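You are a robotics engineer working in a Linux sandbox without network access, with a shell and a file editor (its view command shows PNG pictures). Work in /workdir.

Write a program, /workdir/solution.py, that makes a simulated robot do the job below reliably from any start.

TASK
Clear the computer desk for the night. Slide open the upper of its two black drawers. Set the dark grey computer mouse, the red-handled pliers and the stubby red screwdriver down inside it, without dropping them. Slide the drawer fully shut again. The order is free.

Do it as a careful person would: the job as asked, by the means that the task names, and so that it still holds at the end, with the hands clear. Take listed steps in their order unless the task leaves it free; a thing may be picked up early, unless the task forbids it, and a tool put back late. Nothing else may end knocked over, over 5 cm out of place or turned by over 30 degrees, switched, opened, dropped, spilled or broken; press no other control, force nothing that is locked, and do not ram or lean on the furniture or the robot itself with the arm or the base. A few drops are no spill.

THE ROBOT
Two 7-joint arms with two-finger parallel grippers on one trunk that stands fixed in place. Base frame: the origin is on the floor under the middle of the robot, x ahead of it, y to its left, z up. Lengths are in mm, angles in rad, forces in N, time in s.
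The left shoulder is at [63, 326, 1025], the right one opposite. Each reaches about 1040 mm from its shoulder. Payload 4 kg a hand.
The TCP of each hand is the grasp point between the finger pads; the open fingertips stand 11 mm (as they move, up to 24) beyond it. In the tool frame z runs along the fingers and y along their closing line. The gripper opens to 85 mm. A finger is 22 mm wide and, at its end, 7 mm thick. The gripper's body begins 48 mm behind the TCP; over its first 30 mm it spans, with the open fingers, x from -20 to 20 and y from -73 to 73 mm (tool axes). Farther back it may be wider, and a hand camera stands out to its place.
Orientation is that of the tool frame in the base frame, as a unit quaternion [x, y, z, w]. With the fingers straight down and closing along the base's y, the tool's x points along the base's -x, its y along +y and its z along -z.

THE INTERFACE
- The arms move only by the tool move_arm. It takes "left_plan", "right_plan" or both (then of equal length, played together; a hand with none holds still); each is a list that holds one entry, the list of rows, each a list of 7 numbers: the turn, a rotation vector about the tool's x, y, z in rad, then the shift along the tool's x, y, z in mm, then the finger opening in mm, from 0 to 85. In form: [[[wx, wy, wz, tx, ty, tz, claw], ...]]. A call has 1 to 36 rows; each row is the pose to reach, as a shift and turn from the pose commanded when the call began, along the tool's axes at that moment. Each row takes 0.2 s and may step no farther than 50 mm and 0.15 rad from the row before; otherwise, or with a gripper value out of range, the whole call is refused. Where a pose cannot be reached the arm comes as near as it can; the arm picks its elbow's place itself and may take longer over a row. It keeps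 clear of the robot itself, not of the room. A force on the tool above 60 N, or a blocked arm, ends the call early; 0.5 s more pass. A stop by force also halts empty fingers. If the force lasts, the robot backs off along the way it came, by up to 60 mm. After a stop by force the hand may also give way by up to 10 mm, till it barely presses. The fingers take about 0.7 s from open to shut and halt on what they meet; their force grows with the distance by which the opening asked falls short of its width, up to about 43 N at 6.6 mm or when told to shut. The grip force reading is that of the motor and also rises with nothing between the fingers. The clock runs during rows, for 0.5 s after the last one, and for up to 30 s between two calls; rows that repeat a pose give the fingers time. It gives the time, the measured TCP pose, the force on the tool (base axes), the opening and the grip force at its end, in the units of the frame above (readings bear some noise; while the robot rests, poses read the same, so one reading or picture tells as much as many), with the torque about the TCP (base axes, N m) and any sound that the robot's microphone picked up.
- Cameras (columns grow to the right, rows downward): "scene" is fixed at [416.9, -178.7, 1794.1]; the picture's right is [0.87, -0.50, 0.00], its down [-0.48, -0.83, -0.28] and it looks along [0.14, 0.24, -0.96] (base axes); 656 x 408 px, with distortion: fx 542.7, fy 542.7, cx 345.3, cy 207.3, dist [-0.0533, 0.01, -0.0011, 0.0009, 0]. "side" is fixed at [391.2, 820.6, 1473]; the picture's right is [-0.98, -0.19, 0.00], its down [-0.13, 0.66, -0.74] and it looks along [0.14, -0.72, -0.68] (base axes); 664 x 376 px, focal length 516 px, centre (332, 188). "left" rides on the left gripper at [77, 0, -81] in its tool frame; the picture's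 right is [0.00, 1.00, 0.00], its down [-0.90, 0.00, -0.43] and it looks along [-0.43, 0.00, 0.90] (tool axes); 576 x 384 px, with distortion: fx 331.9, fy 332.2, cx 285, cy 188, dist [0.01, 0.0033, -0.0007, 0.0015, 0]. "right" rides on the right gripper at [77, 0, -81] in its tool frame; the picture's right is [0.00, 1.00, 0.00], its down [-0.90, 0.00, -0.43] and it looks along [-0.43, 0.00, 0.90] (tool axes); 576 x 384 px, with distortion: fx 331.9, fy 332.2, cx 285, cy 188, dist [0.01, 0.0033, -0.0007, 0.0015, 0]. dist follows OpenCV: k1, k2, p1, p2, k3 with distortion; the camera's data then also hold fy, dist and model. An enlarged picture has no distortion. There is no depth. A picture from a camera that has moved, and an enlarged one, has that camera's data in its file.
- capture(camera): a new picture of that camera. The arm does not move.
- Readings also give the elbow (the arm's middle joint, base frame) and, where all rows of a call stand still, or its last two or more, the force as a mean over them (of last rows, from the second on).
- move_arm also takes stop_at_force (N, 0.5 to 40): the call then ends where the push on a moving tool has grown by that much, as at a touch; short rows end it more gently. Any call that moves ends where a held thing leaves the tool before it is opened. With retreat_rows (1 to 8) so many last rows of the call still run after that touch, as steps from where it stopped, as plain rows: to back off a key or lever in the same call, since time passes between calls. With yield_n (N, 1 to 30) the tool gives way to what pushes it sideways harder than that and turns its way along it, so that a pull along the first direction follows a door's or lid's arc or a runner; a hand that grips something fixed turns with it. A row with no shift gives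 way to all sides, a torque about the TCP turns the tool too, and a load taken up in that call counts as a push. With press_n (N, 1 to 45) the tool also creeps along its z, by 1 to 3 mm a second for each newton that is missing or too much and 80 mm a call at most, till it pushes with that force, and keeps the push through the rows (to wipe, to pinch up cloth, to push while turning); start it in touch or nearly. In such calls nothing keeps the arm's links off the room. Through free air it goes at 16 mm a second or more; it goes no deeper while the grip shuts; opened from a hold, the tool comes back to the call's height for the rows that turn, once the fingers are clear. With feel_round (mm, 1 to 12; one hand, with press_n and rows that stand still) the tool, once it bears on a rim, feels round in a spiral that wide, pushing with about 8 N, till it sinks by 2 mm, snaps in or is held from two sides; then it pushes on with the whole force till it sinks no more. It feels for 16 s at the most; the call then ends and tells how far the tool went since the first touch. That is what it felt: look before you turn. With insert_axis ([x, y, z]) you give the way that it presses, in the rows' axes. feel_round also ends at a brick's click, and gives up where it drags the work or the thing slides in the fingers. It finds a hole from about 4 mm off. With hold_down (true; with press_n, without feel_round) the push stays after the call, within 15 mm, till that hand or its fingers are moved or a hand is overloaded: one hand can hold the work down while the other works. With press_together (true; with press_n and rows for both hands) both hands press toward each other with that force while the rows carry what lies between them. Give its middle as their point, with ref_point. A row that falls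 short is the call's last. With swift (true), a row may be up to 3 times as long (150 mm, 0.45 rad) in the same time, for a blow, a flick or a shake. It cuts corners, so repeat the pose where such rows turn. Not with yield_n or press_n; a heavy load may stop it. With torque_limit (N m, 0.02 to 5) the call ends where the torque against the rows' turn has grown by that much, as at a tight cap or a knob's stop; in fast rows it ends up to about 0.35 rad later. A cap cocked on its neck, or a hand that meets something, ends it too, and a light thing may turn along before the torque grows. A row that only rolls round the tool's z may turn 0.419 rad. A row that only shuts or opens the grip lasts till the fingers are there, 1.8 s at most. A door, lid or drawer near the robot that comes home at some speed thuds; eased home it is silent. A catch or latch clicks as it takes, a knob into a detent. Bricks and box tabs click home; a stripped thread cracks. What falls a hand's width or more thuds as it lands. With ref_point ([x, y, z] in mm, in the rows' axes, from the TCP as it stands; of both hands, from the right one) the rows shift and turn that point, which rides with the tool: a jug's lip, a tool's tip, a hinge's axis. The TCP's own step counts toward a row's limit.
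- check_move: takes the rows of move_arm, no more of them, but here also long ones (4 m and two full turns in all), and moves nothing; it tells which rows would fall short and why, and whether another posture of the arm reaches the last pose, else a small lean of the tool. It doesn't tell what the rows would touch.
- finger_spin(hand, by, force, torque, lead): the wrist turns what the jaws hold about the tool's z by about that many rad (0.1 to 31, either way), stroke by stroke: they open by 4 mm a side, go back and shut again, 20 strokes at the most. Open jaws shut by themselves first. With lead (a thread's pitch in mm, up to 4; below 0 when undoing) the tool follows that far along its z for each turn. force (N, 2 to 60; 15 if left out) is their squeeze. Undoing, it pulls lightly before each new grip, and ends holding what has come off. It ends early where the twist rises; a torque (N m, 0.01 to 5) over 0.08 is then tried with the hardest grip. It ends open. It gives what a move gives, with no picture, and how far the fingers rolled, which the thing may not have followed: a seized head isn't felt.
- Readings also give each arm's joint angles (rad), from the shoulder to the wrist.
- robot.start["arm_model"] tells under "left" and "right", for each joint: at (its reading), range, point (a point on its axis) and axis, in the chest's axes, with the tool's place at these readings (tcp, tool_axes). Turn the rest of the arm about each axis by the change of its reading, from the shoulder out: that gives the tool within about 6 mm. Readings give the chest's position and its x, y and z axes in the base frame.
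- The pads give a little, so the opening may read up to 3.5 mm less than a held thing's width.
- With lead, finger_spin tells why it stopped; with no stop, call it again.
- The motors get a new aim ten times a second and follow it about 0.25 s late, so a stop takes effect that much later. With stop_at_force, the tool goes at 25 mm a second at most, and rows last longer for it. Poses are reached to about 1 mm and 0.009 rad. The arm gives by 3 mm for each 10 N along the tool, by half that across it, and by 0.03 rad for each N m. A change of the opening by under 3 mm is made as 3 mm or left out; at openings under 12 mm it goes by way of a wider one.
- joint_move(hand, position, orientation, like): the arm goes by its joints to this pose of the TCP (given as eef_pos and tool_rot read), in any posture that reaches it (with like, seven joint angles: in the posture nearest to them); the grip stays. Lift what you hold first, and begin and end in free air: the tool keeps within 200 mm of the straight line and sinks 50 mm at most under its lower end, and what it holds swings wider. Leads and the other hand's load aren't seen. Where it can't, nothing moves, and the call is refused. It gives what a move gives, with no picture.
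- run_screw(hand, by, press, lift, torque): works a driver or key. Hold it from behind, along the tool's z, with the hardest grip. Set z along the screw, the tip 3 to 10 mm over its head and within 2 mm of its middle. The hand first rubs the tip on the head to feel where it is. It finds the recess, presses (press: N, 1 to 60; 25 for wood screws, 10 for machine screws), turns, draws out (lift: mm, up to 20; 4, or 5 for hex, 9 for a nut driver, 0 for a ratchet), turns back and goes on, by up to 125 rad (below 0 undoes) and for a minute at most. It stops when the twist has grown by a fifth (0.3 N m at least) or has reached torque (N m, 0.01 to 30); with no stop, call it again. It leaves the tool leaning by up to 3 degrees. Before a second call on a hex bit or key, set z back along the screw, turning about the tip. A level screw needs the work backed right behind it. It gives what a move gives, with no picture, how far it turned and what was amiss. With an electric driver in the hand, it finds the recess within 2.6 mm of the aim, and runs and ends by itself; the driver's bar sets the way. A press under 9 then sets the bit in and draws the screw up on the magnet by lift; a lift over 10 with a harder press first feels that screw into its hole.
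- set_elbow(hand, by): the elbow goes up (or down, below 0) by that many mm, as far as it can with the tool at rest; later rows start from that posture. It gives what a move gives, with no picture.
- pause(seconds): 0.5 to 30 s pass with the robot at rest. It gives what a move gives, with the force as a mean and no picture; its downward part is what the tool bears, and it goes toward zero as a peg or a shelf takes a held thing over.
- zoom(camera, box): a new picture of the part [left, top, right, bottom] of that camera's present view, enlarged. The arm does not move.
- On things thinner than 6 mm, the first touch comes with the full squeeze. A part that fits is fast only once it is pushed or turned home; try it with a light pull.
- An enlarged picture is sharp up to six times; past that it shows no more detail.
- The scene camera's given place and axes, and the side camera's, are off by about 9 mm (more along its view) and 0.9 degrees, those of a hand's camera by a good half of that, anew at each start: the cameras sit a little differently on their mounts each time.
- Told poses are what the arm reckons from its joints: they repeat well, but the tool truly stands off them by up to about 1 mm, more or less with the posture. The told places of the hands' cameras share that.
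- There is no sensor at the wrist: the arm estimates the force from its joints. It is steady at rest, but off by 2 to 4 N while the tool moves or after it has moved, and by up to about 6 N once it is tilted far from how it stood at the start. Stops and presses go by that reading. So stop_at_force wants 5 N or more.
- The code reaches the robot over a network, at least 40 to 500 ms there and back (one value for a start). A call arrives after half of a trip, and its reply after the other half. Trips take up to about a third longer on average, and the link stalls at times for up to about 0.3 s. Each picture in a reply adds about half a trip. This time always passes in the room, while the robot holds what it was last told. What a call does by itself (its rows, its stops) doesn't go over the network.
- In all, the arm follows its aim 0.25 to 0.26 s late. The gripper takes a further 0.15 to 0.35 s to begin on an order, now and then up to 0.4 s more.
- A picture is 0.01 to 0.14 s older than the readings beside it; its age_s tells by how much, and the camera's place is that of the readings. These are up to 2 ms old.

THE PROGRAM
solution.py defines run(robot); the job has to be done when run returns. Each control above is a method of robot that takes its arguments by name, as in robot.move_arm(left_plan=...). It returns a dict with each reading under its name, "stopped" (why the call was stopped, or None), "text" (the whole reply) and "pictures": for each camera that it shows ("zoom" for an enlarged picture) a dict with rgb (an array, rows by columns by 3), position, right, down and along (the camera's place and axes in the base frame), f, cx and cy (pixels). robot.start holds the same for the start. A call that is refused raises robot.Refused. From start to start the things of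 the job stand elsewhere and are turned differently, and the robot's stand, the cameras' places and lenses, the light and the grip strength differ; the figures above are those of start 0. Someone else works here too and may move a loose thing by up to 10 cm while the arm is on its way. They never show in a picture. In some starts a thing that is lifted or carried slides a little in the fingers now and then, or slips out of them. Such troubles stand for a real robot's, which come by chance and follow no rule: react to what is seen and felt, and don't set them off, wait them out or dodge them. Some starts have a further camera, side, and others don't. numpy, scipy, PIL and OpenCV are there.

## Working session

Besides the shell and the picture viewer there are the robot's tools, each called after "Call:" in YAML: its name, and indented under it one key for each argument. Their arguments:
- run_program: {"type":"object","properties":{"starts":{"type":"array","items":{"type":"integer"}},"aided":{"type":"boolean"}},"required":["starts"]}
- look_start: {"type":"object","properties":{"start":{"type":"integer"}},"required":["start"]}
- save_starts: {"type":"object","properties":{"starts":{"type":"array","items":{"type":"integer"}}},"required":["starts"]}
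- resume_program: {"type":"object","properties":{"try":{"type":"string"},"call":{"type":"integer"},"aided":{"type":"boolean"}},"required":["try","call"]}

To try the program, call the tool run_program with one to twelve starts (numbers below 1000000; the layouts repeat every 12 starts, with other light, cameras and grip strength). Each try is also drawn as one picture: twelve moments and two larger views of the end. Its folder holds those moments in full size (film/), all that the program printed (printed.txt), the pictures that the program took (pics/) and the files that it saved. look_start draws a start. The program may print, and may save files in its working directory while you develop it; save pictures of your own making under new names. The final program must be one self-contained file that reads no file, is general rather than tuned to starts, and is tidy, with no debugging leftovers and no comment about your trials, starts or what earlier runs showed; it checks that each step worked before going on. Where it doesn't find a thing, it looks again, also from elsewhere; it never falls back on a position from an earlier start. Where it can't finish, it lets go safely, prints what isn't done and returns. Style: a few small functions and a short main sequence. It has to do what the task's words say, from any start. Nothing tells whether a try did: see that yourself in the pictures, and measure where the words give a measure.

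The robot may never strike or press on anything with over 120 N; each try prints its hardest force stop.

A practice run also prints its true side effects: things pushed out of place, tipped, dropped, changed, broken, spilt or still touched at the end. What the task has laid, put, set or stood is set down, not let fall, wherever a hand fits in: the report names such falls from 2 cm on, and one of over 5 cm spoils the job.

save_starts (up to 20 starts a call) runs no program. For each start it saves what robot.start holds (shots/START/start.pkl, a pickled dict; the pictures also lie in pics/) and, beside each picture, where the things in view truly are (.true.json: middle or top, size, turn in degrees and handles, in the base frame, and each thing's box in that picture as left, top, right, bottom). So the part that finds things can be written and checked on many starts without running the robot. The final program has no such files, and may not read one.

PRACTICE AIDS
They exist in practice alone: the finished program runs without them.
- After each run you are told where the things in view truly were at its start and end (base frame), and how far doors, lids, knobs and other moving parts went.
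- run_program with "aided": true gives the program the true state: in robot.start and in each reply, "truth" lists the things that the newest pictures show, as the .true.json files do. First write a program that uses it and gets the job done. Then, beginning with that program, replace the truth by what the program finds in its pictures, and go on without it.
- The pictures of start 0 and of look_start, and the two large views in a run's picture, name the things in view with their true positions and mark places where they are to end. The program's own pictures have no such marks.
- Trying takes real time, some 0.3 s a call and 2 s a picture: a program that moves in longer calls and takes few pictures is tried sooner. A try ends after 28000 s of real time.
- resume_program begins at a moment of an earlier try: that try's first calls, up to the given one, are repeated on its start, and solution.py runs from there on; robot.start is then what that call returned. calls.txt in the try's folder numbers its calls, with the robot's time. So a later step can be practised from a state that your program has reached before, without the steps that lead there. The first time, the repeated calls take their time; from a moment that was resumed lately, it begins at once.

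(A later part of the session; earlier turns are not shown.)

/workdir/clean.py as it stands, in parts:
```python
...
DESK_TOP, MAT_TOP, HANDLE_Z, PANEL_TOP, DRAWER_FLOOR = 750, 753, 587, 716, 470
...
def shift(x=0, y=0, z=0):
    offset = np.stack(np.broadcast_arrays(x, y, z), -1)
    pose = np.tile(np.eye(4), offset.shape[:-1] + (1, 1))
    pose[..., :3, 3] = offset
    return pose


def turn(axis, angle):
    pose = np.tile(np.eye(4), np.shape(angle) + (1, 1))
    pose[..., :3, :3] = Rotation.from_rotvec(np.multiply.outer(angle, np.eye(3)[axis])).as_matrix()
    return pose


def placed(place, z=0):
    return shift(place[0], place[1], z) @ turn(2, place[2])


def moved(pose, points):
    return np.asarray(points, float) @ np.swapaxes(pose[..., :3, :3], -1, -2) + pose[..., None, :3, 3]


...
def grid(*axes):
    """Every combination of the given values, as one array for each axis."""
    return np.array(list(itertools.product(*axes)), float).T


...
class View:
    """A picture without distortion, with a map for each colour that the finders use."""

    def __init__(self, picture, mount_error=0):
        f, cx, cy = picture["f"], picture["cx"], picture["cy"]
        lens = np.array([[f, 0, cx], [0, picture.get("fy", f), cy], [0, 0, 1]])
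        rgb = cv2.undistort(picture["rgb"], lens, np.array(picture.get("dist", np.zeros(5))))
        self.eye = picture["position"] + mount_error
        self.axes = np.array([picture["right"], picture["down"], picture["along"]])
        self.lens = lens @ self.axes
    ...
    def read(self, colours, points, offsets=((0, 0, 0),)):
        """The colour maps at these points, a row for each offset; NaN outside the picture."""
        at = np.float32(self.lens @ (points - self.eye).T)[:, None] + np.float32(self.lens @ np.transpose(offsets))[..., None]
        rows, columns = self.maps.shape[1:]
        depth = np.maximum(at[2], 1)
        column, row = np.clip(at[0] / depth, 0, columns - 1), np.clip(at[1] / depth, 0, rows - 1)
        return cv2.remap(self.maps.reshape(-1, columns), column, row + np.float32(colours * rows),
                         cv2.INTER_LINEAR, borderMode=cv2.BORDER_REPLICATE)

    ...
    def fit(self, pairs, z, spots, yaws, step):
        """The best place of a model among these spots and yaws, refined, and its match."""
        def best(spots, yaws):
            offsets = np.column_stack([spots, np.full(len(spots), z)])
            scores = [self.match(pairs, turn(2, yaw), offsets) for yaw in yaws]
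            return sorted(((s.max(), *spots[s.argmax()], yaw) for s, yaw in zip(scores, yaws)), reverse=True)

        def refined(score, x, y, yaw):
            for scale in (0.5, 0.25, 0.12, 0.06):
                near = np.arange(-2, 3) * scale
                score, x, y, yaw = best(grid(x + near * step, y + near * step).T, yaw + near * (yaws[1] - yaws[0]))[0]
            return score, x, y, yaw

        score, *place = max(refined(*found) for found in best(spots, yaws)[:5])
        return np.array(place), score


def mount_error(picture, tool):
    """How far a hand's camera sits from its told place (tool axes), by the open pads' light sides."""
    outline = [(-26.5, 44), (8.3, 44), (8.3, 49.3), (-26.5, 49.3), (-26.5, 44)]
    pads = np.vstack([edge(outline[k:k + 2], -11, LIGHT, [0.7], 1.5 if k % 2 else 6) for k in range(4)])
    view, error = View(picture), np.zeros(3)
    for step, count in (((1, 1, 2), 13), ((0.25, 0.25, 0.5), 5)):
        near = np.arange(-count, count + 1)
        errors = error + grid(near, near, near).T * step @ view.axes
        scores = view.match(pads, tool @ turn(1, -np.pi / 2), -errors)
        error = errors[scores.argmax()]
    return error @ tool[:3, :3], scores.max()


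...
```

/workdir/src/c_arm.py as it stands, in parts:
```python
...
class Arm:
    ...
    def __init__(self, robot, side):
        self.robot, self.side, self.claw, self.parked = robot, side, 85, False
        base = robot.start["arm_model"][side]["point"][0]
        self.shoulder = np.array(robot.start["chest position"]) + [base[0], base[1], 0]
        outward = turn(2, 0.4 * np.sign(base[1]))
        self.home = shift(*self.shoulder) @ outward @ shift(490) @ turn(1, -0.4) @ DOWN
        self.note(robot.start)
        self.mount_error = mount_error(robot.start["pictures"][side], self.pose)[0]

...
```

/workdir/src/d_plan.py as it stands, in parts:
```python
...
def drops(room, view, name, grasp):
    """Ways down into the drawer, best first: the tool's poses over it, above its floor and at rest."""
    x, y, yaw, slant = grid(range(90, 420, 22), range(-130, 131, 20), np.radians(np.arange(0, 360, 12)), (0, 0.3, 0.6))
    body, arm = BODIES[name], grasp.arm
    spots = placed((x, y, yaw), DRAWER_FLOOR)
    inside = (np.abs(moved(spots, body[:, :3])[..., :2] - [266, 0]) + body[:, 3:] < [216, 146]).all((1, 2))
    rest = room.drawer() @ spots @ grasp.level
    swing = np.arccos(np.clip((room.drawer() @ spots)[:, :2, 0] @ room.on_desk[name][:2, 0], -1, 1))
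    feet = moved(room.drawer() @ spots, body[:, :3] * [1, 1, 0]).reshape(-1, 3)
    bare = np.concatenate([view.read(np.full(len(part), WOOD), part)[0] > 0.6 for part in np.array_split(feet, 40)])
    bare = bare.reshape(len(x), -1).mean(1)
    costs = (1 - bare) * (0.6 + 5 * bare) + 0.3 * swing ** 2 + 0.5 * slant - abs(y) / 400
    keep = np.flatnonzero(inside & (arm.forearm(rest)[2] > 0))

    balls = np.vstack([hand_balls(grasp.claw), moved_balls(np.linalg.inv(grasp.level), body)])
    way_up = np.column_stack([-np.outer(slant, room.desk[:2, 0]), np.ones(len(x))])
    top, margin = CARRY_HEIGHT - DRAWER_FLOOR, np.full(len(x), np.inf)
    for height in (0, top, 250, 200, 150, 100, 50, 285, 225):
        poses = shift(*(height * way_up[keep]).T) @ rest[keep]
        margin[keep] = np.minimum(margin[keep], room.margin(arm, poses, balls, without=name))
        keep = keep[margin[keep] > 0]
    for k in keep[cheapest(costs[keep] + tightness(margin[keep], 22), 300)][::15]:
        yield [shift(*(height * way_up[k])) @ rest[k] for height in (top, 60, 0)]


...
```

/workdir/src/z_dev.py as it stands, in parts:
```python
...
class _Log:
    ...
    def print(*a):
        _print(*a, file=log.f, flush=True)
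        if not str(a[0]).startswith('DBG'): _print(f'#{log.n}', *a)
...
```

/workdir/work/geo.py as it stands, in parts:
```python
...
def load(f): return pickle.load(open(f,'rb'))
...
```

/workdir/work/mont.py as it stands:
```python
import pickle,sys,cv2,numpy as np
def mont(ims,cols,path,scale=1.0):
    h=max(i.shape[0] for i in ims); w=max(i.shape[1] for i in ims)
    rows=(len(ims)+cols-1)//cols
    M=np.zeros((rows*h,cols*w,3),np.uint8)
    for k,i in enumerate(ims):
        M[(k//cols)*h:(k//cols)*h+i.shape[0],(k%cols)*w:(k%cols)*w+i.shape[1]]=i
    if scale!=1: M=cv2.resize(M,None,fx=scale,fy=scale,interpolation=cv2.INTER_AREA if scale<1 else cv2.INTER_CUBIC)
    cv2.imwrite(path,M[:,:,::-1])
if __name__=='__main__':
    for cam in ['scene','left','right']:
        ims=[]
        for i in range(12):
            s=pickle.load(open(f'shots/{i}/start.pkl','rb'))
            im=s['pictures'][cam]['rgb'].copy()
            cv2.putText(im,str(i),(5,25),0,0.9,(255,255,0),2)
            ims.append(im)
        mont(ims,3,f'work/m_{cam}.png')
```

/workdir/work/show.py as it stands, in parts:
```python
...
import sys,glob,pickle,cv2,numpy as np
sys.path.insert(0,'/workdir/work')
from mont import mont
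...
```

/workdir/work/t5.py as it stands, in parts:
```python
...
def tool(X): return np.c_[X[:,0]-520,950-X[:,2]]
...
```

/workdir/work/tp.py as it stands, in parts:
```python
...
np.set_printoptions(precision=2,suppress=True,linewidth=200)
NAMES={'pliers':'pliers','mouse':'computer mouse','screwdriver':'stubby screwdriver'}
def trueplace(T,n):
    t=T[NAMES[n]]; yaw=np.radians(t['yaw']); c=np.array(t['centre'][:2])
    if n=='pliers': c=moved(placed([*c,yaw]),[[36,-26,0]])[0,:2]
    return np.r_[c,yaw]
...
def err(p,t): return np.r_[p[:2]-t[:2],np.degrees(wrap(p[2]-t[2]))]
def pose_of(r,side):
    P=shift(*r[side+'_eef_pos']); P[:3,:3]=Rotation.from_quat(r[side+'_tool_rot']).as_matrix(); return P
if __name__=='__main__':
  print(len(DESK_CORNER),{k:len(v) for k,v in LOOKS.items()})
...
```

```bash
cd /workdir && cat > src/b_see.py <<'EOF'

# ---------------------------------------------------------------- seeing

LIGHT, RED, WOOD, GREY = range(4)


def edge(line, colour, gaps, spacing=9, mirror=True):
    """Samples (x, y, z, radius, direction, gap, colour) of an outline with the colour on its left.

    A round body is given by its core: it shows its outline one radius to the right of the line.
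    """
    line, samples = np.array(line, float), []
    for start, step in zip(line, np.diff(line, axis=0)):
        count = max(1, round(np.linalg.norm(step[:3]) / spacing))
        samples += [[*start + step * (k + 0.5) / count, *step[:3], gap, colour] for k in range(count) for gap in gaps]
    samples = np.array(samples)
    return np.vstack([samples, samples * [1, -1, 1, 1, -1, 1, -1, 1, 1]]) if mirror else samples


def flat(line, z):
    return [(x, y, z, 0) for x, y in line]


class View:
    """A picture without distortion, with a map for each colour that the finders use."""

    def __init__(self, picture, mount_error=0):
        f, cx, cy = picture["f"], picture["cx"], picture["cy"]
        lens = np.array([[f, 0, cx], [0, picture.get("fy", f), cy], [0, 0, 1]])
        rgb = cv2.undistort(picture["rgb"], lens, np.array(picture.get("dist", np.zeros(5))))
        self.eye = picture["position"] + mount_error
        self.axes = np.array([picture["right"], picture["down"], picture["along"]])
        self.lens = lens @ self.axes
        red, green, blue = np.log(cv2.GaussianBlur(np.float32(rgb), (0, 0), 0.8) + 12).transpose(2, 0, 1)
        light, warm, yellow = (red + green + blue) / 3, red - green, green - blue
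        tint = np.maximum(np.hypot(warm, yellow) - 0.12, 0)
        maps = [light / 0.6, np.maximum(warm - np.abs(yellow) - 0.08, 0) / 0.25,
                np.maximum(yellow - 0.08, 0) / 0.15, (np.minimum(light, 4.7) - 6 * tint) / 0.4]
        self.maps = np.float32(maps)
        self.maps[:, [0, -1]] = self.maps[:, :, [0, -1]] = np.nan

    def read(self, colours, points, offsets=((0, 0, 0),)):
        """The colour maps at these points, a row for each offset; NaN outside the picture."""
        at = np.float32(self.lens @ (points - self.eye).T)[:, None] + np.float32(self.lens @ np.transpose(offsets))[..., None]
        rows, columns = self.maps.shape[1:]
        depth = np.maximum(at[2], 1)
        column, row = np.clip(at[0] / depth, 0, columns - 1), np.clip(at[1] / depth, 0, rows - 1)
        return cv2.remap(self.maps.reshape(-1, columns), column, row + np.float32(colours * rows),
                         cv2.INTER_LINEAR, borderMode=cv2.BORDER_REPLICATE)

    def match(self, model, pose, offsets):
        """How well a model's outlines show, from -1 to 1, for each offset of its pose; every colour counts."""
        cores, radii, gaps, colours = moved(pose, model[:, :3]), model[:, 3:4], model[:, 7:8], model[:, 8]
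        right = np.cross(model[:, 4:7] @ pose[:3, :3].T, self.eye - cores - offsets.mean(0))
        right /= np.linalg.norm(right, axis=1, keepdims=True)
        inside, outside = (self.read(colours, cores + right * (radii + side * gaps), offsets) for side in (-1, 1))
        contrast = np.tanh(inside - outside)
        parts = [contrast] + [contrast[:, colours == colour] for colour in set(colours)]
        whole, *single = (np.nansum(part, 1) / np.maximum(np.isfinite(part).sum(1), 0.8 * part.shape[1]) for part in parts)
        return (whole + np.min(single, axis=0)) / 2

    def fit(self, model, z, spots, yaws, step):
        """The best place of a model among these spots and yaws, refined, and its match."""
        def best(spots, yaws):
            offsets = np.column_stack([spots, np.full(len(spots), z)])
            scores = [self.match(model, turn(2, yaw), offsets) for yaw in yaws]
            return sorted(((s.max(), *spots[s.argmax()], yaw) for s, yaw in zip(scores, yaws)), reverse=True)

        def refined(score, x, y, yaw):
            for scale in (0.5, 0.25, 0.12, 0.06):
                near = np.arange(-2, 3) * scale
                score, x, y, yaw = best(grid(x + near * step, y + near * step).T, yaw + near * (yaws[1] - yaws[0]))[0]
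            return score, x, y, yaw

        tiles = (spots - spots.min(0)) // (40 * step) @ (1, 100)
        rough = sorted(found for tile in set(tiles) for found in best(spots[tiles == tile], yaws))
        score, *place = max(refined(*found) for found in rough[-8:])
        return np.array(place), score


def mount_error(picture, tool):
    """How far a hand's camera sits from its told place (tool axes), by the open pads' light sides."""
    outline = [(11, y, z, 0) for y, z in ((44, -26.5), (49.3, -26.5), (49.3, 8.3), (44, 8.3), (44, -26.5))]
    pads = np.vstack([edge(outline[k:k + 2], LIGHT, [0.7], 6 if k % 2 else 1.5) for k in range(4)])
    view, error = View(picture), np.zeros(3)
    for step, count in (((1, 1, 2), 13), ((0.25, 0.25, 0.5), 5)):
        near = np.arange(-count, count + 1)
        errors = error + grid(near, near, near).T * step @ view.axes
        error = errors[view.match(pads, tool, -errors).argmax()]
    return error @ tool[:3, :3]


DESK_CORNER = np.vstack([
    edge(flat([(0, 500), (0, -211)], DESK_TOP), WOOD, [14], 25, mirror=False),
    edge(flat([(240, -211), (450, -211)], DESK_TOP), WOOD, [14], 25, mirror=False),
    edge(flat([(22, 53), (232, 53), (232, -203), (22, -203), (22, 53)], DESK_TOP), WOOD, [8], 20, mirror=False)])
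DESK_EDGE = edge(flat([(3, 300), (3, -200)], DESK_TOP - 26), WOOD, [2, 5], 15, mirror=False)
HANDLE = np.vstack([
    edge(flat([(22, 0), (22, 48)], 594), LIGHT, [2, 5]),
    edge(flat([(22, 48), (0, 48)], 590), LIGHT, [2, 5], 4),
    edge(flat([(0, 48), (0, 0)], 580), LIGHT, [2, 5])])

PLIERS_HANDLE = [(-17, 10, 10, 8), (-25.5, 16, 10, 8), (-45.5, 27.7, 10, 8), (-75.5, 40.5, 10, 8), (-95.5, 46.2, 10, 8),
                 (-112, 49, 10, 8)]
LOOKS = {
    "pliers": np.vstack([
        edge(PLIERS_HANDLE, RED, [2, 6], 14),
        edge(PLIERS_HANDLE[:0:-1], RED, [2, 6], 14),
        edge([(-113, 52, 10, 7), (-114, 46, 10, 7)], RED, [2, 6]),
        edge([(46, 3.5, 9, 3.5), (18, 3.5, 9, 3.5)], GREY, [2.5])]),
    "mouse": np.vstack([
        edge([(36, 0, 10, 15), (33, 4, 10, 15), (24, 7, 10, 16), (10, 7.5, 11, 18), (-14, 7, 12, 20), (-26, 5, 12, 20),
              (-31, 2, 12, 19), (-32, 0, 12, 19)], GREY, [3, 7], 7),
        edge(flat([(35, 0), (35, 3.5), (23, 3.5), (23, 0)], 31), RED, [3], 5)]),
    "screwdriver": np.vstack([
        edge([(8, 0, 16.5, 13), (-3, 0, 16.5, 13)], RED, [2, 5], 4),
        edge([(-6, 9, 27, 0), (-6, 0, 30, 0)], RED, [3, 5], 5),
        edge([(-39, 0, 33, 0), (-39, 10, 29, 0)], RED, [3], 5),
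        edge([(-36, 5, 16.5, 13), (-36, 0, 16.5, 13)], RED, [2.5], 3),
        edge([(-10, 0, 16.5, 14.5), (-24, 0, 16.5, 17.5), (-34, 0, 16.5, 17.5)], GREY, [2, 5], 7),
        edge([(36, 0, 16.5, 2.7), (13, 0, 16.5, 2.7)], GREY, [2.5], 4)])}
EOF
sed -i 's/self.pose)\[0\]$/self.pose)/' src/c_arm.py && grep -n mount_error src/c_arm.py
cat > work/ev.py <<'EOF'
import sys,glob,pickle,time; sys.path.insert(0,'/workdir/work')
from tp import *
ALL=np.radians(np.arange(0,360,8))
def items(pat):
    for f in sorted(glob.glob(f'/workdir/runs/{pat}/c*.pkl')):
        d=pickle.load(open(f,'rb'))
        if not d.get('truth') or d.get('desk') is None: continue
        side=f.split('_')[-1][:-4]
        if side not in d['arms']: continue
        pose,me,w=d['arms'][side]
        yield f.split('/')[-2][-9:].replace('_start','s')+':'+f.split('/c')[-1][:3],d,View(d['pic'],pose[:3,:3]@me),pose,w,{t['name']:t for t in d['truth']}
def spots_in(frame,xs,ys): return moved(frame,grid(xs,ys,[0]).T)[:,:2]
if __name__=='__main__':
    R={}
    for tag,d,v,pose,w,T in items(sys.argv[1]):
        if w<80: continue
        desk=d['desk']; dr=desk@shift(-d['opening'])
        for n in (sys.argv[2:] or LOOKS):
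            t=T.get(NAMES[n]); 
            for where,z,sp in (('desk',753,spots_in(desk,range(0,420,6),range(-230,400,6))),('drawer',475,spots_in(dr,range(50,490,6),range(-150,151,6)))):
                if where=='drawer' and d['opening']<200: continue
                p,sc=v.fit(LOOKS[n],z,sp,ALL,6)
                here=t is not None and abs(t['centre'][2]-z-10)<25
                kind=where+(' far' if pose[2,3]>1000 else ' near')
                if here: R.setdefault((n,kind,'true'),[]).append((sc,*err(p,trueplace(T,n)),tag))
                else: R.setdefault((n,kind,'false'),[]).append((sc,0,0,0,tag))
    pickle.dump(R,open('/workdir/work/ev.pkl','wb'))
    for k in sorted(R):
        L=sorted(R[k]); A=np.array([l[:4] for l in L])
        if k[2]=='false': print(k,len(L),'top',[f'{l[0]:.2f} {l[4]}' for l in L[-3:]])
        else:
            ok=np.hypot(A[:,1],A[:,2])<25
            print(k,len(L),'ok',ok.sum(),'score',np.percentile(A[ok,0],[0,10,50]) if ok.any() else '','med|e|',np.median(np.abs(A[ok,1:]),0),'max',np.abs(A[ok,1:]).max(0) if ok.any() else '',
                  'low',[f'{l[0]:.2f} {l[4]}' for l,o in zip(L,ok) if o][:3],'bad',[f'{l[0]:.2f} {l[4]}' for l,o in zip(L,ok) if not o][-3:])
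EOF
python3 - <<'EOF'
import sys; sys.path.insert(0,'work')
from tp import *
for i in (0,7):
    s=load(f'shots/{i}/start.pkl')
    for side in ('left','right'): print(mount_error(s['pictures'][side],pose_of(s,side)))
print({k:len(v) for k,v in LOOKS.items()}); print(s['arm_model']['left']['range'],s['arm_model']['right']['range'])
EOF
time python3 work/ev.py '009*'
```

```text
32:        self.mount_error = mount_error(robot.start["pictures"][side], self.pose)
104:        return View(picture, self.pose[:3, :3] @ self.mount_error)
[-1.81 -1.   -1.42]
[ 4.59  0.75 -5.56]
[-6.67  3.25 13.44]
[0.01 3.   0.56]
{'pliers': 62, 'mouse': 52, 'screwdriver': 52}
[[-3.05433, 3.05433], [-2.19911, 2.19911], [-3.05433, 3.05433], [0.03491, 2.53073], [-3.05433, 3.05433], [-2.04204, 2.04204], [-3.05433, 3.05433]] [[-3.05433, 3.05433], [-2.19911, 2.19911], [-3.05433, 3.05433], [0.03491, 2.53073], [-3.05433, 3.05433], [-2.04204, 2.04204], [-3.05433, 3.05433]]
('mouse', 'desk far', 'false') 41 top ['0.42 09s7:176', '0.43 09s7:442', '0.44 09s7:379']
('mouse', 'desk far', 'true') 20 ok 20 score [0.89 0.9  0.91] med|e| [2.24 3.26 2.  ] max [6.04 7.55 3.52] low ['0.89 09s3:059', '0.89 9s10:058', '0.90 09s9:055'] bad []
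('mouse', 'desk near', 'false') 43 top ['0.50 09s7:230', '0.51 09s3:138', '0.51 9s10:120']
('mouse', 'desk near', 'true') 27 ok 23 score [0.23 0.84 0.93] med|e| [1.16 1.33 1.44] max [2.91 3.53 8.  ] low ['0.23 9s10:055', '0.83 09s3:036', '0.83 9s10:035'] bad ['0.18 09s8:090', '0.24 09s9:052', '0.26 09s3:056']
('mouse', 'drawer far', 'false') 14 top ['0.50 09s1:095', '0.53 09s8:093', '0.53 09s3:059']
('mouse', 'drawer far', 'true') 31 ok 14 score [0.45 0.47 0.53] med|e| [ 4.72  2.11 14.  ] max [ 8.51  9.9  22.48] low ['0.45 9s10:099', '0.47 9s10:105', '0.48 9s10:114'] bad ['0.55 09s7:379', '0.57 09s7:316', '0.58 09s7:442']
('mouse', 'drawer near', 'false') 27 top ['0.56 09s1:072', '0.56 09s8:070', '0.60 09s8:099']
('mouse', 'drawer near', 'true') 43 ok 7 score [0.52 0.6  0.71] med|e| [ 3.68  1.44 14.48] max [18.99  5.38 20.48] low ['0.52 09s7:230', '0.64 09s7:173', '0.69 09s8:119'] bad ['0.52 09s9:078', '0.52 09s3:085', '0.61 9s10:126']
('pliers', 'desk far', 'false') 39 top ['0.28 09s3:234', '0.28 09s3:248', '0.28 09s3:220']
('pliers', 'desk far', 'true') 22 ok 22 score [0.39 0.52 0.68] med|e| [4.43 2.04 0.52] max [8.8  7.31 1.52] low ['0.39 09s7:005', '0.49 09s7:150', '0.51 09s7:033'] bad []
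('pliers', 'desk near', 'false') 54 top ['0.31 09s3:123', '0.32 09s3:108', '0.35 09s8:099']
('pliers', 'desk near', 'true') 16 ok 10 score [0.79 0.92 0.94] med|e| [0.74 0.94 0.96] max [3.89 4.01 1.52] low ['0.79 09s3:038', '0.93 9s10:035', '0.94 09s8:072'] bad ['0.25 09s7:230', '0.26 09s7:153', '0.29 09s7:155']
('pliers', 'drawer far', 'false') 15 top ['0.20 09s7:379', '0.21 09s7:442', '0.22 09s7:253']
('pliers', 'drawer far', 'true') 30 ok 30 score [0.75 0.79 0.89] med|e| [4.   4.29 0.52] max [7.5  8.68 1.48] low ['0.75 09s3:162', '0.76 09s3:148', '0.78 09s3:088'] bad []
('pliers', 'drawer near', 'false') 16 top ['0.40 09s3:038', '0.40 09s3:036', '0.40 09s9:034']
('pliers', 'drawer near', 'true') 54 ok 23 score [0.22 0.26 0.86] med|e| [1.98 2.98 0.96] max [ 6.36  7.9  62.56] low ['0.22 09s1:103', '0.22 9s10:126', '0.25 09s8:101'] bad ['0.31 09s9:169', '0.32 09s9:058', '0.34 9s10:066']
('screwdriver', 'desk far', 'false') 9 top ['0.52 09s7:442', '0.53 09s7:472', '0.57 09s7:253']
('screwdriver', 'desk far', 'true') 52 ok 52 score [0.65 0.68 0.78] med|e| [2.2  3.35 6.  ] max [14.08  9.14 11.  ] low ['0.65 09s8:029', '0.65 09s8:122', '0.66 09s1:124'] bad []
('screwdriver', 'desk near', 'false') 3 top ['0.00 09s7:250', '0.16 09s8:145', '0.20 09s1:147']
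('screwdriver', 'desk near', 'true') 67 ok 47 score [0.65 0.7  0.91] med|e| [2.45 1.19 2.44] max [7.38 8.97 8.96] low ['0.65 09s3:093', '0.67 09s3:108', '0.67 09s3:123'] bad ['0.53 09s8:070', '0.56 09s1:074', '0.58 09s8:072']
('screwdriver', 'drawer far', 'false') 39 top ['0.59 09s9:081', '0.60 09s9:163', '0.60 9s10:058']
('screwdriver', 'drawer far', 'true') 6 ok 5 score [0.59 0.67 0.79] med|e| [0.93 3.73 1.96] max [2.56 4.51 7.4 ] low ['0.59 09s1:150', '0.78 09s7:316', '0.79 09s7:253'] bad ['0.55 09s8:148']
('screwdriver', 'drawer near', 'false') 67 top ['0.56 09s3:036', '0.56 9s10:066', '0.61 9s10:037']
('screwdriver', 'drawer near', 'true') 3 ok 2 score [0.68 0.69 0.71] med|e| [1.97 3.95 2.  ] max [2.94 6.44 3.  ] low ['0.68 09s1:147', '0.74 09s7:250'] bad ['0.54 09s8:145']
real	3m54.596s
user	3m57.387s
sys	0m2.862s
```

```bash
cd /workdir && cat > work/ov.py <<'EOF'
"""ov.py name tag... : overlay of the model near the true pose"""
import sys; sys.path.insert(0,'/workdir/work')
from ev import *
from mont import mont
want=[a.split('/') for a in sys.argv[1:]]
ims={}
for tag,d,v,pose,w,T in items('0*'):
    for k,(n,t) in enumerate(want):
        if t!=tag: continue
        n=[m for m in LOOKS if m.startswith(n)][0]; M=LOOKS[n]
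        tp_=trueplace(T,n); z=753 if T[NAMES[n]]['centre'][2]>700 else 475
        p,sc=v.fit(M,z,tp_[:2]+grid(range(-12,13,3),range(-12,13,3)).T,tp_[2]+np.radians([-8,-4,0,4,8]),3)
        P=placed(p,z); cores=moved(P,M[:,:3]); right=np.cross(M[:,4:7]@P[:3,:3].T,v.eye-cores); right/=np.linalg.norm(right,axis=1,keepdims=True)
        I,O=(cores+right*(M[:,3:4]+s*M[:,7:8]) for s in (-1,1)); c=np.tanh(v.read(M[:,8],I)-v.read(M[:,8],O))[0]
        pr=lambda X:(lambda a:a[:,:2]/a[:,2:])((X-v.eye)@v.lens.T)
        a,b=pr(I),pr(O); lo=np.vstack([a,b]).min(0); hi=np.vstack([a,b]).max(0); mid=(lo+hi)/2; S=360/((hi-lo).max()*1.25)
        pic=d['pic']; K=np.array([[pic['f'],0,pic['cx']],[0,pic.get('fy',pic['f']),pic['cy']],[0,0,1]])
        rgb=cv2.undistort(pic['rgb'],K,np.array(pic.get('dist',np.zeros(5))))
        rgb=np.uint8(255*(rgb/255.)**0.7)
        im=cv2.warpAffine(rgb,np.array([[S,0,180-S*mid[0]],[0,S,180-S*mid[1]]]),(360,360),flags=cv2.INTER_CUBIC)
        for u,q,cc in zip(a,b,c):
            col=(0,255,0) if cc>.7 else (255,255,0) if cc>.3 else (0,160,255)
            u,q=[tuple(np.int32((x-mid)*S+180).tolist()) for x in (u,q)]; cv2.line(im,u,q,col,1); cv2.circle(im,u,2,col,-1)
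        cv2.putText(im,f'{tag} {sc:.2f} {err(p,tp_).round(0)}',(3,14),0,.5,(255,255,255)); ims[k]=im
mont([ims[k] for k in sorted(ims)],4,'/workdir/work/v.png',1)
EOF
python3 work/ov.py p/09s7:005 p/09s7:150 p/09s1:005 p/09s3:038 m/9s10:099 m/09s7:379 m/09s7:230 m/09s1:005 s/09s8:029 s/09s3:093 s/09s3:108 s/09s1:150 s/09s9:091 s/9s10:087 s/09s8:145 s/09s1:147
```

```text
(no output)
```

View /workdir/work/v.png

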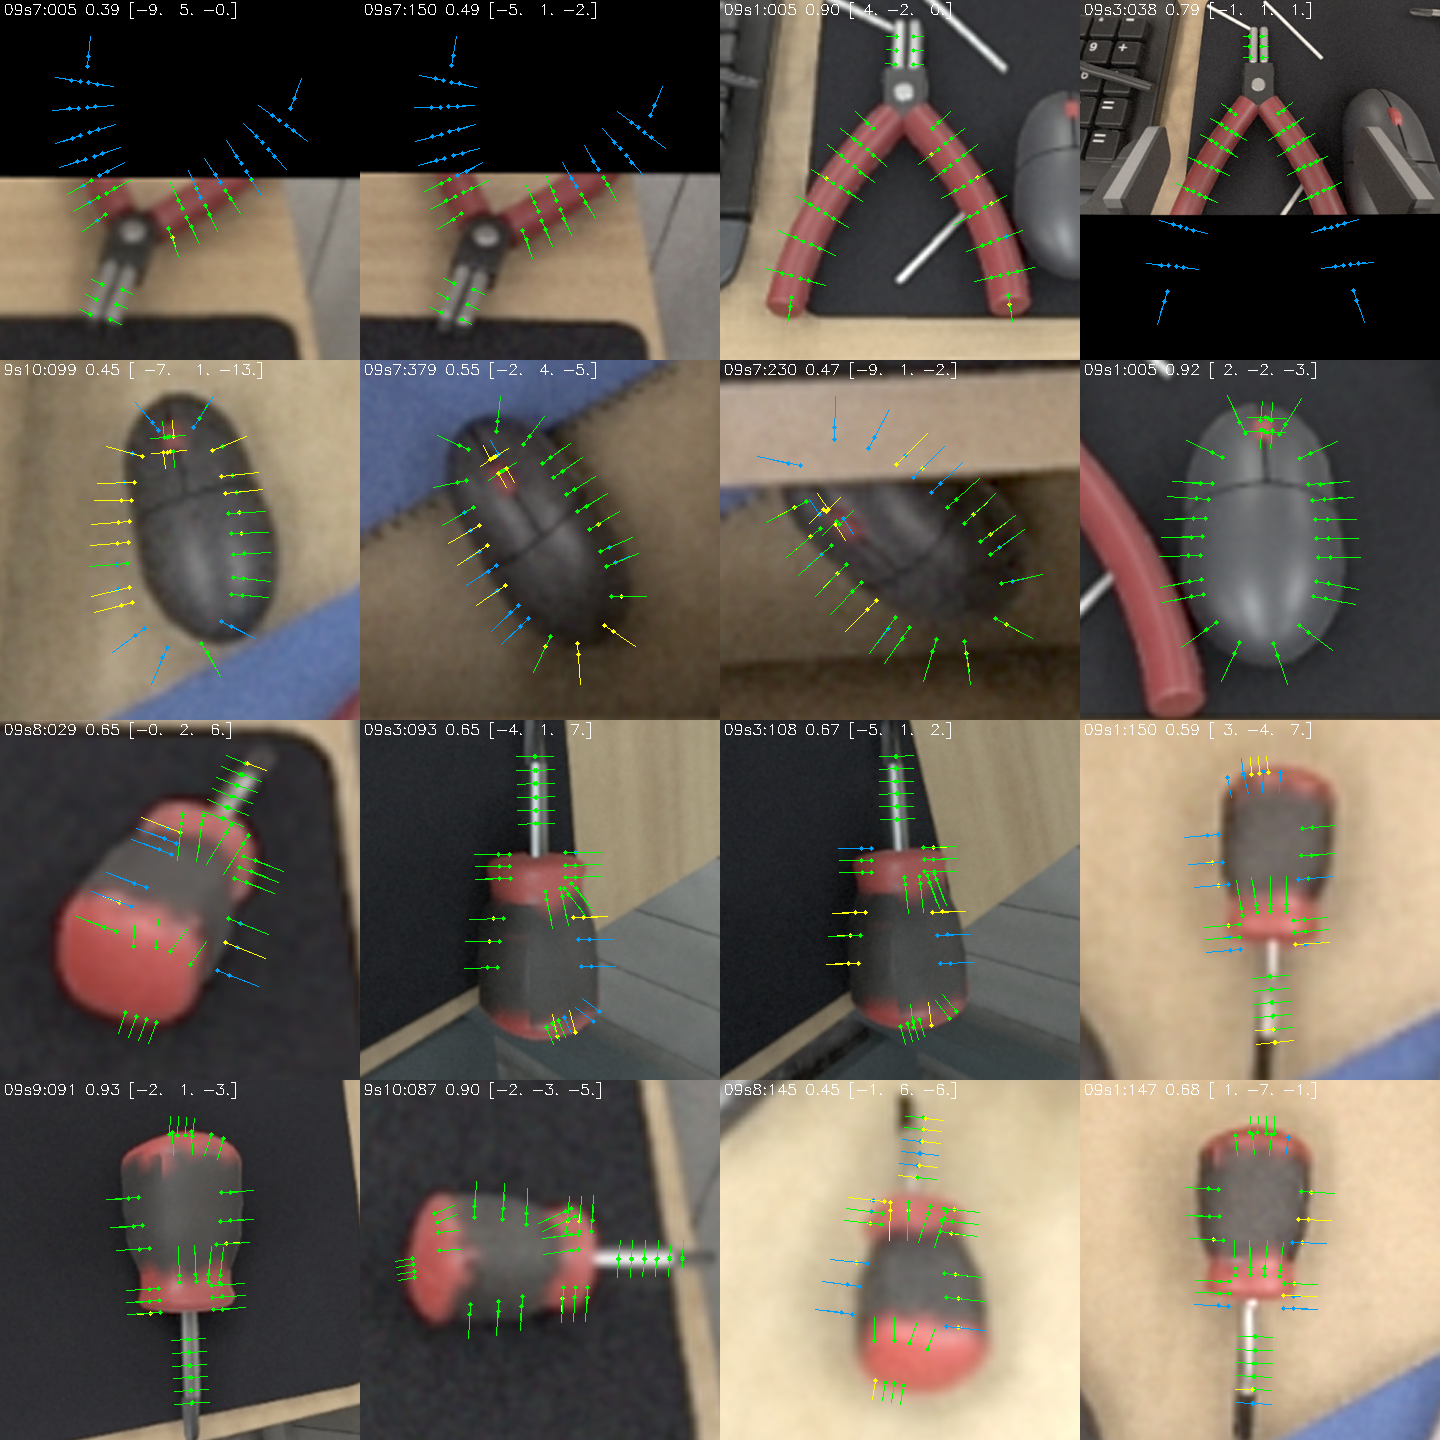

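```bash
cd /workdir && python3 - <<'EOF'
p='/workdir/src/b_see.py'; s=open(p).read()
a=s.index("        tint = np.maximum"); b=s.index("        self.maps[:, [0, -1]]")
s=s[:a]+'''        redness, wood = np.maximum(warm - np.abs(yellow) - 0.06, 0) / 0.18, np.maximum(yellow - 0.08, 0) / 0.15
        plain = -np.maximum(np.abs(yellow), 0.06) / 0.1
        maps = [(light / 0.6,) * 2, (redness,) * 2, (wood,) * 2, (light / 0.3, plain)]
        self.maps = np.float32([np.dstack(layers) for layers in maps])
'''+s[b:]
s=s.replace('''    """A picture without distortion, with a map for each colour that the finders use."""''','''    """A picture without distortion, with a two-layer map for each colour that the finders use.

    Grey stands out in either of two ways: it is lighter than the mat, or less tinted than wood.
    """''')
s=s.replace("rows, columns = self.maps.shape[1:]","rows, columns = self.maps.shape[1:3]").replace("self.maps.reshape(-1, columns)","self.maps.reshape(-1, columns, 2)")
s=s.replace("contrast = np.tanh(inside - outside)","contrast = np.tanh(np.maximum(*np.moveaxis(inside - outside, -1, 0)))")
a=s.index('    "mouse": np.vstack'); 
s=s[:a]+'''    "mouse": np.vstack([
        edge([(36, 0, 10, 15), (33, 4, 10, 15), (24, 7, 10, 16), (10, 7.5, 11, 18), (-14, 7, 12, 20), (-26, 5, 12, 20),
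              (-31, 2, 12, 19), (-32, 0, 12, 19)], GREY, [2, 6], 7),
        edge([(33, 0, 31, 4), (25, 0, 32, 4)], RED, [4], 4),
        edge([(29, 0, 32, 9), (29, 1, 32, 9)], RED, [9]),
        edge([(29, 1, 32, 9), (29, 0, 32, 9)], RED, [9])]),
    "screwdriver": np.vstack([
        edge([(6, 0, 16.5, 13.5), (-4, 0, 16.5, 12.5)], RED, [1.5, 4], 5),
        edge([(-6, 9, 27, 0), (-6, 0, 30, 0)], RED, [2, 5], 5),
        edge([(-39, 0, 33, 0), (-39, 11, 29, 0)], RED, [3], 4),
        edge([(-40, 0, 16.5, 17), (-44, 0, 16.5, 16)], RED, [2, 4]),
        edge([(-38, 6, 16.5, 12), (-38, 0, 16.5, 12)], RED, [2.5], 3),
        edge([(-10, 0, 16.5, 14.5), (-24, 0, 16.5, 17.5), (-34, 0, 16.5, 17.5)], GREY, [1.5, 4], 7),
        edge([(36, 0, 16.5, 2.7), (13, 0, 16.5, 2.7)], GREY, [1.5, 2.7], 7)])}
'''
open(p,'w').write(s)
p='/workdir/src/d_plan.py'; s=open(p).read()
s=s.replace("WOOD), part)[0] > 0.6","WOOD), part)[0, :, 0] > 0.6")
open(p,'w').write(s)
EOF
python3 work/ov.py m/09s9:078 m/09s3:085 m/09s1:150 m/09s3:162 m/9s10:099 m/09s7:379 m/09s7:230 m/09s1:005 s/09s8:029 s/09s3:093 s/09s3:108 s/09s1:150 s/09s9:091 s/9s10:087 s/09s8:145 s/09s1:147
```

```text
Traceback (most recent call last):
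  File "/workdir/work/ov.py", line 22, in <module>
    col=(0,255,0) if cc>.7 else (255,255,0) if cc>.3 else (0,160,255)
                     ^^^^^
ValueError: The truth value of an array with more than one element is ambiguous. Use a.any() or a.all()
```

View /workdir/work/v.png

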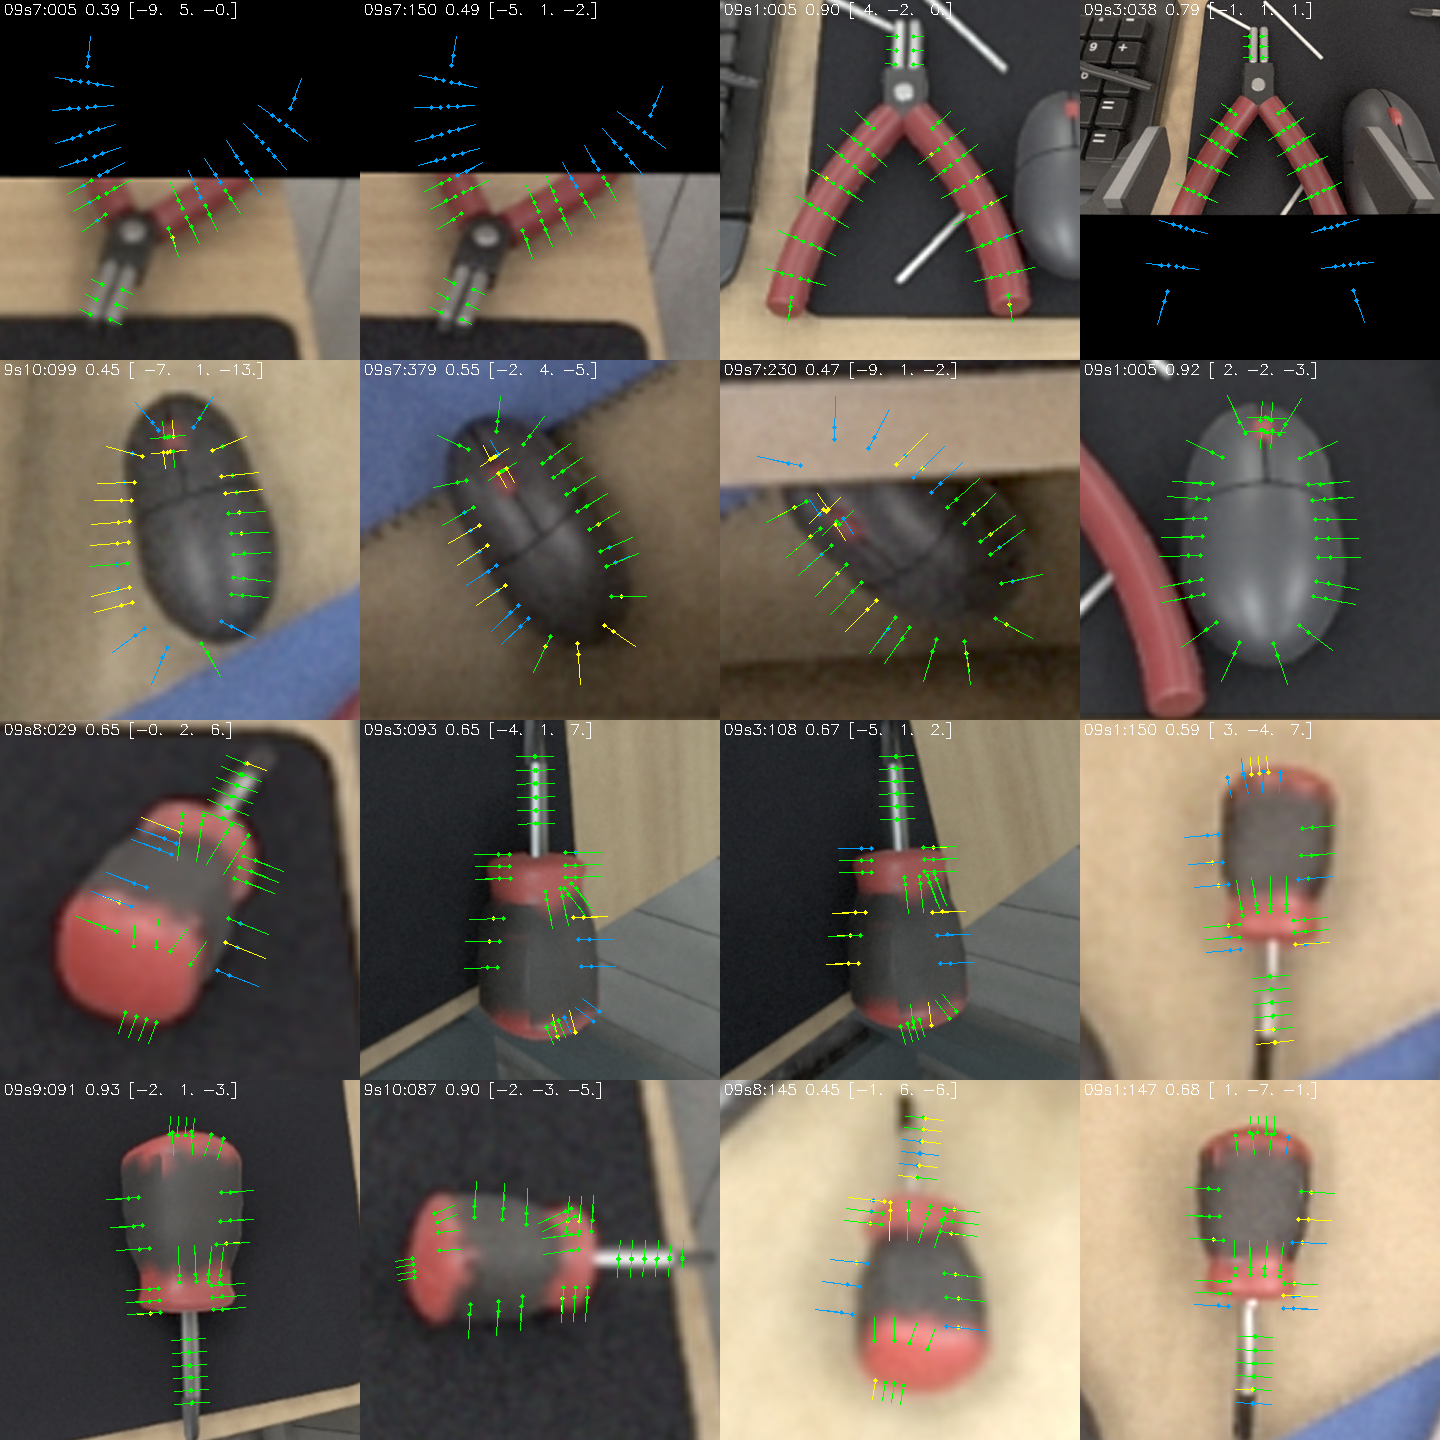

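```bash
cd /workdir && sed -i 's/c=np.tanh(v.read(M\[:,8\],I)-v.read(M\[:,8\],O))\[0\]/c=np.tanh(v.read(M[:,8],I)-v.read(M[:,8],O))[0].max(-1)/; s/range(-12,13,3),range(-12,13,3)/range(-15,16,3),range(-15,16,3)/' work/ov.py && python3 work/ov.py m/09s1:150 m/9s10:099 m/09s7:379 m/09s3:162 s/09s8:029 s/09s3:093 s/09s3:108 s/09s1:150 s/09s9:091 s/9s10:087 s/09s8:145 s/09s1:147
```

```text
(no output)
```

View /workdir/work/v.png

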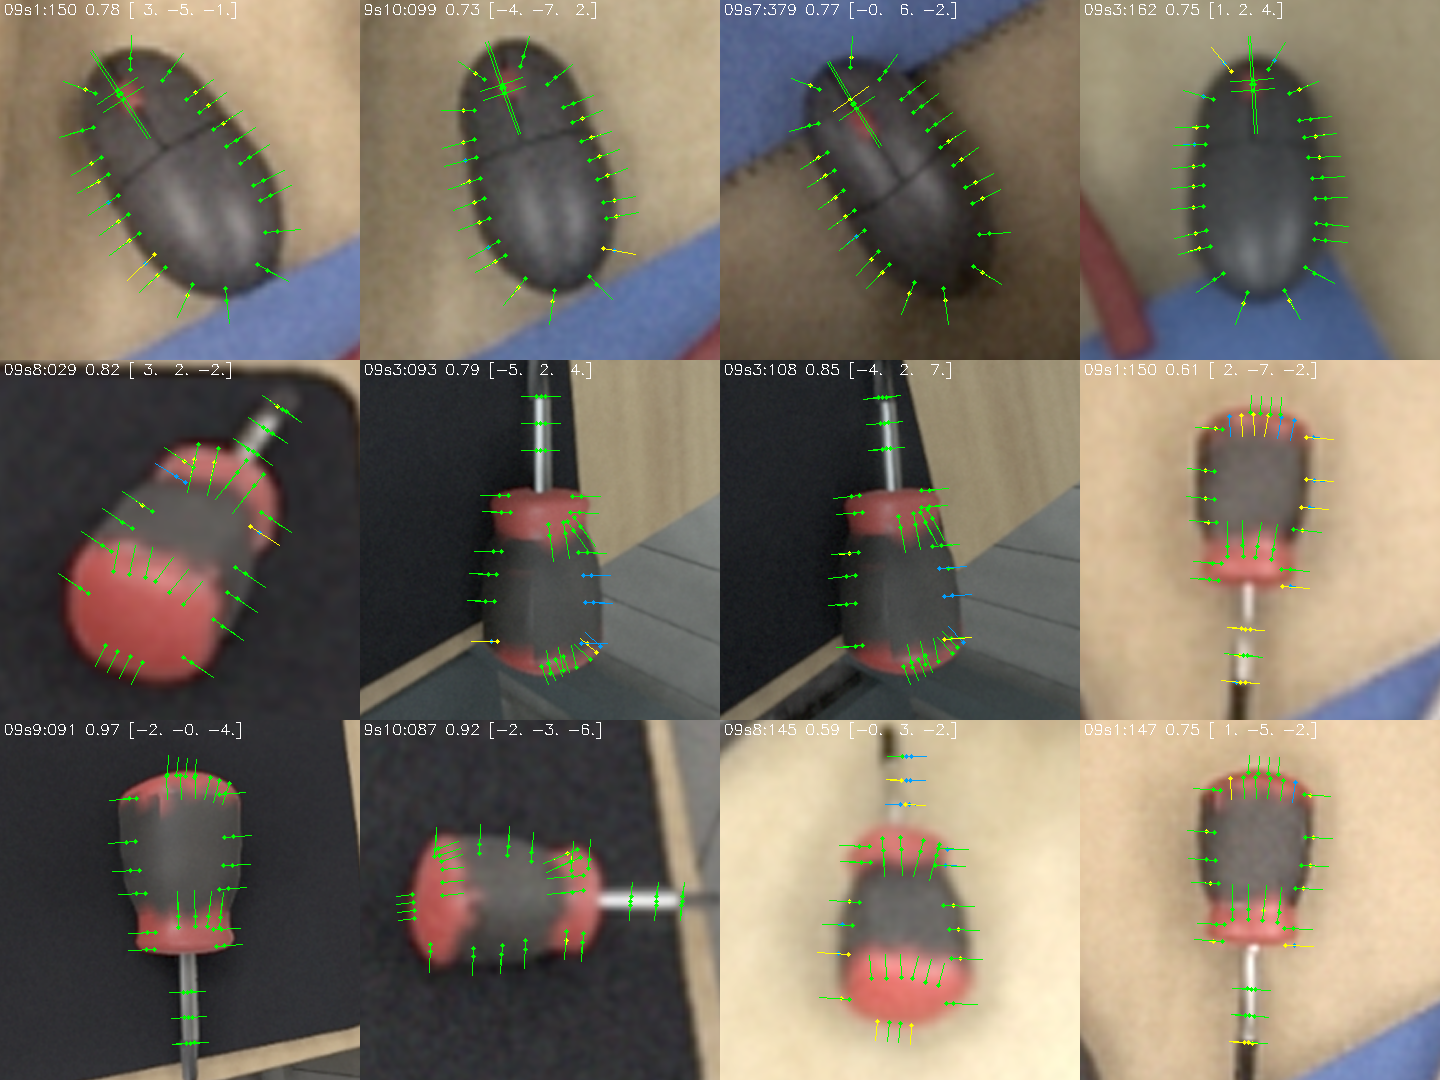

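```bash
cd /workdir && cat > work/t11.py <<'EOF'
import sys; sys.path.insert(0,'/workdir/work')
from ev import *
n='screwdriver'; D=[]
for tag,d,v,pose,w,T in items('009*'):
    t=T.get(NAMES[n])
    if t is None or w<80 or t['centre'][2]<700 or t['tilt']>1: continue
    a=v.lens@(np.array(t['centre'])-v.eye); a=a[:2]/a[2]
    if 60<a[0]<516 and 40<a[1]<300: D.append((tag,v,trueplace(T,n),pose[2,3]>1000))
print(len(D))
for slope,dz in ((0,0),(.05,0),(.08,0),(.11,0),(.14,0),(.11,1.5),(.11,-1.5)):
    M=LOOKS[n].copy(); M[:,:3]=moved(shift(-30,0,16.5+dz)@turn(1,slope)@shift(30,0,-16.5),M[:,:3]); E=[]
    for tag,v,t,far in D:
        p,sc=v.fit(M,753,t[:2]+grid(range(-9,10,3),range(-9,10,3)).T,t[2]+np.radians([-8,-4,0,4,8]),3)
        e=err(p,t); E.append([*(turn(2,-t[2])[:2,:2]@e[:2]),e[2],sc,far])
    E=np.array(E); print(slope,dz,'near rms',np.sqrt((E[E[:,4]==0,:4]**2).mean(0)),'mean',E[E[:,4]==0,:3].mean(0),'far rms',np.sqrt((E[E[:,4]==1,:4]**2).mean(0)))
EOF
python3 work/t11.py
```

```text
83
0 0 near rms [1.68 3.12 3.79 0.93] mean [ 0.56  0.99 -0.02] far rms [3.41 5.54 5.72 0.85]
0.05 0 near rms [1.7  2.38 2.49 0.92] mean [ 0.41  0.88 -0.05] far rms [3.54 4.62 3.35 0.85]
0.08 0 near rms [1.62 2.02 1.79 0.92] mean [ 0.32  0.75 -0.23] far rms [3.48 4.23 2.04 0.85]
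0.11 0 near rms [1.67 1.79 1.29 0.92] mean [ 0.3   0.73 -0.31] far rms [3.59 3.95 1.23 0.84]
0.14 0 near rms [1.72 1.6  1.56 0.91] mean [ 0.21  0.58 -0.46] far rms [3.56 3.79 1.77 0.84]
0.11 1.5 near rms [1.6  2.23 1.54 0.92] mean [ 0.3   0.79 -0.35] far rms [3.33 4.43 1.12 0.84]
0.11 -1.5 near rms [2.05 1.53 1.33 0.91] mean [ 0.35  0.59 -0.29] far rms [3.9  3.83 1.35 0.84]
```

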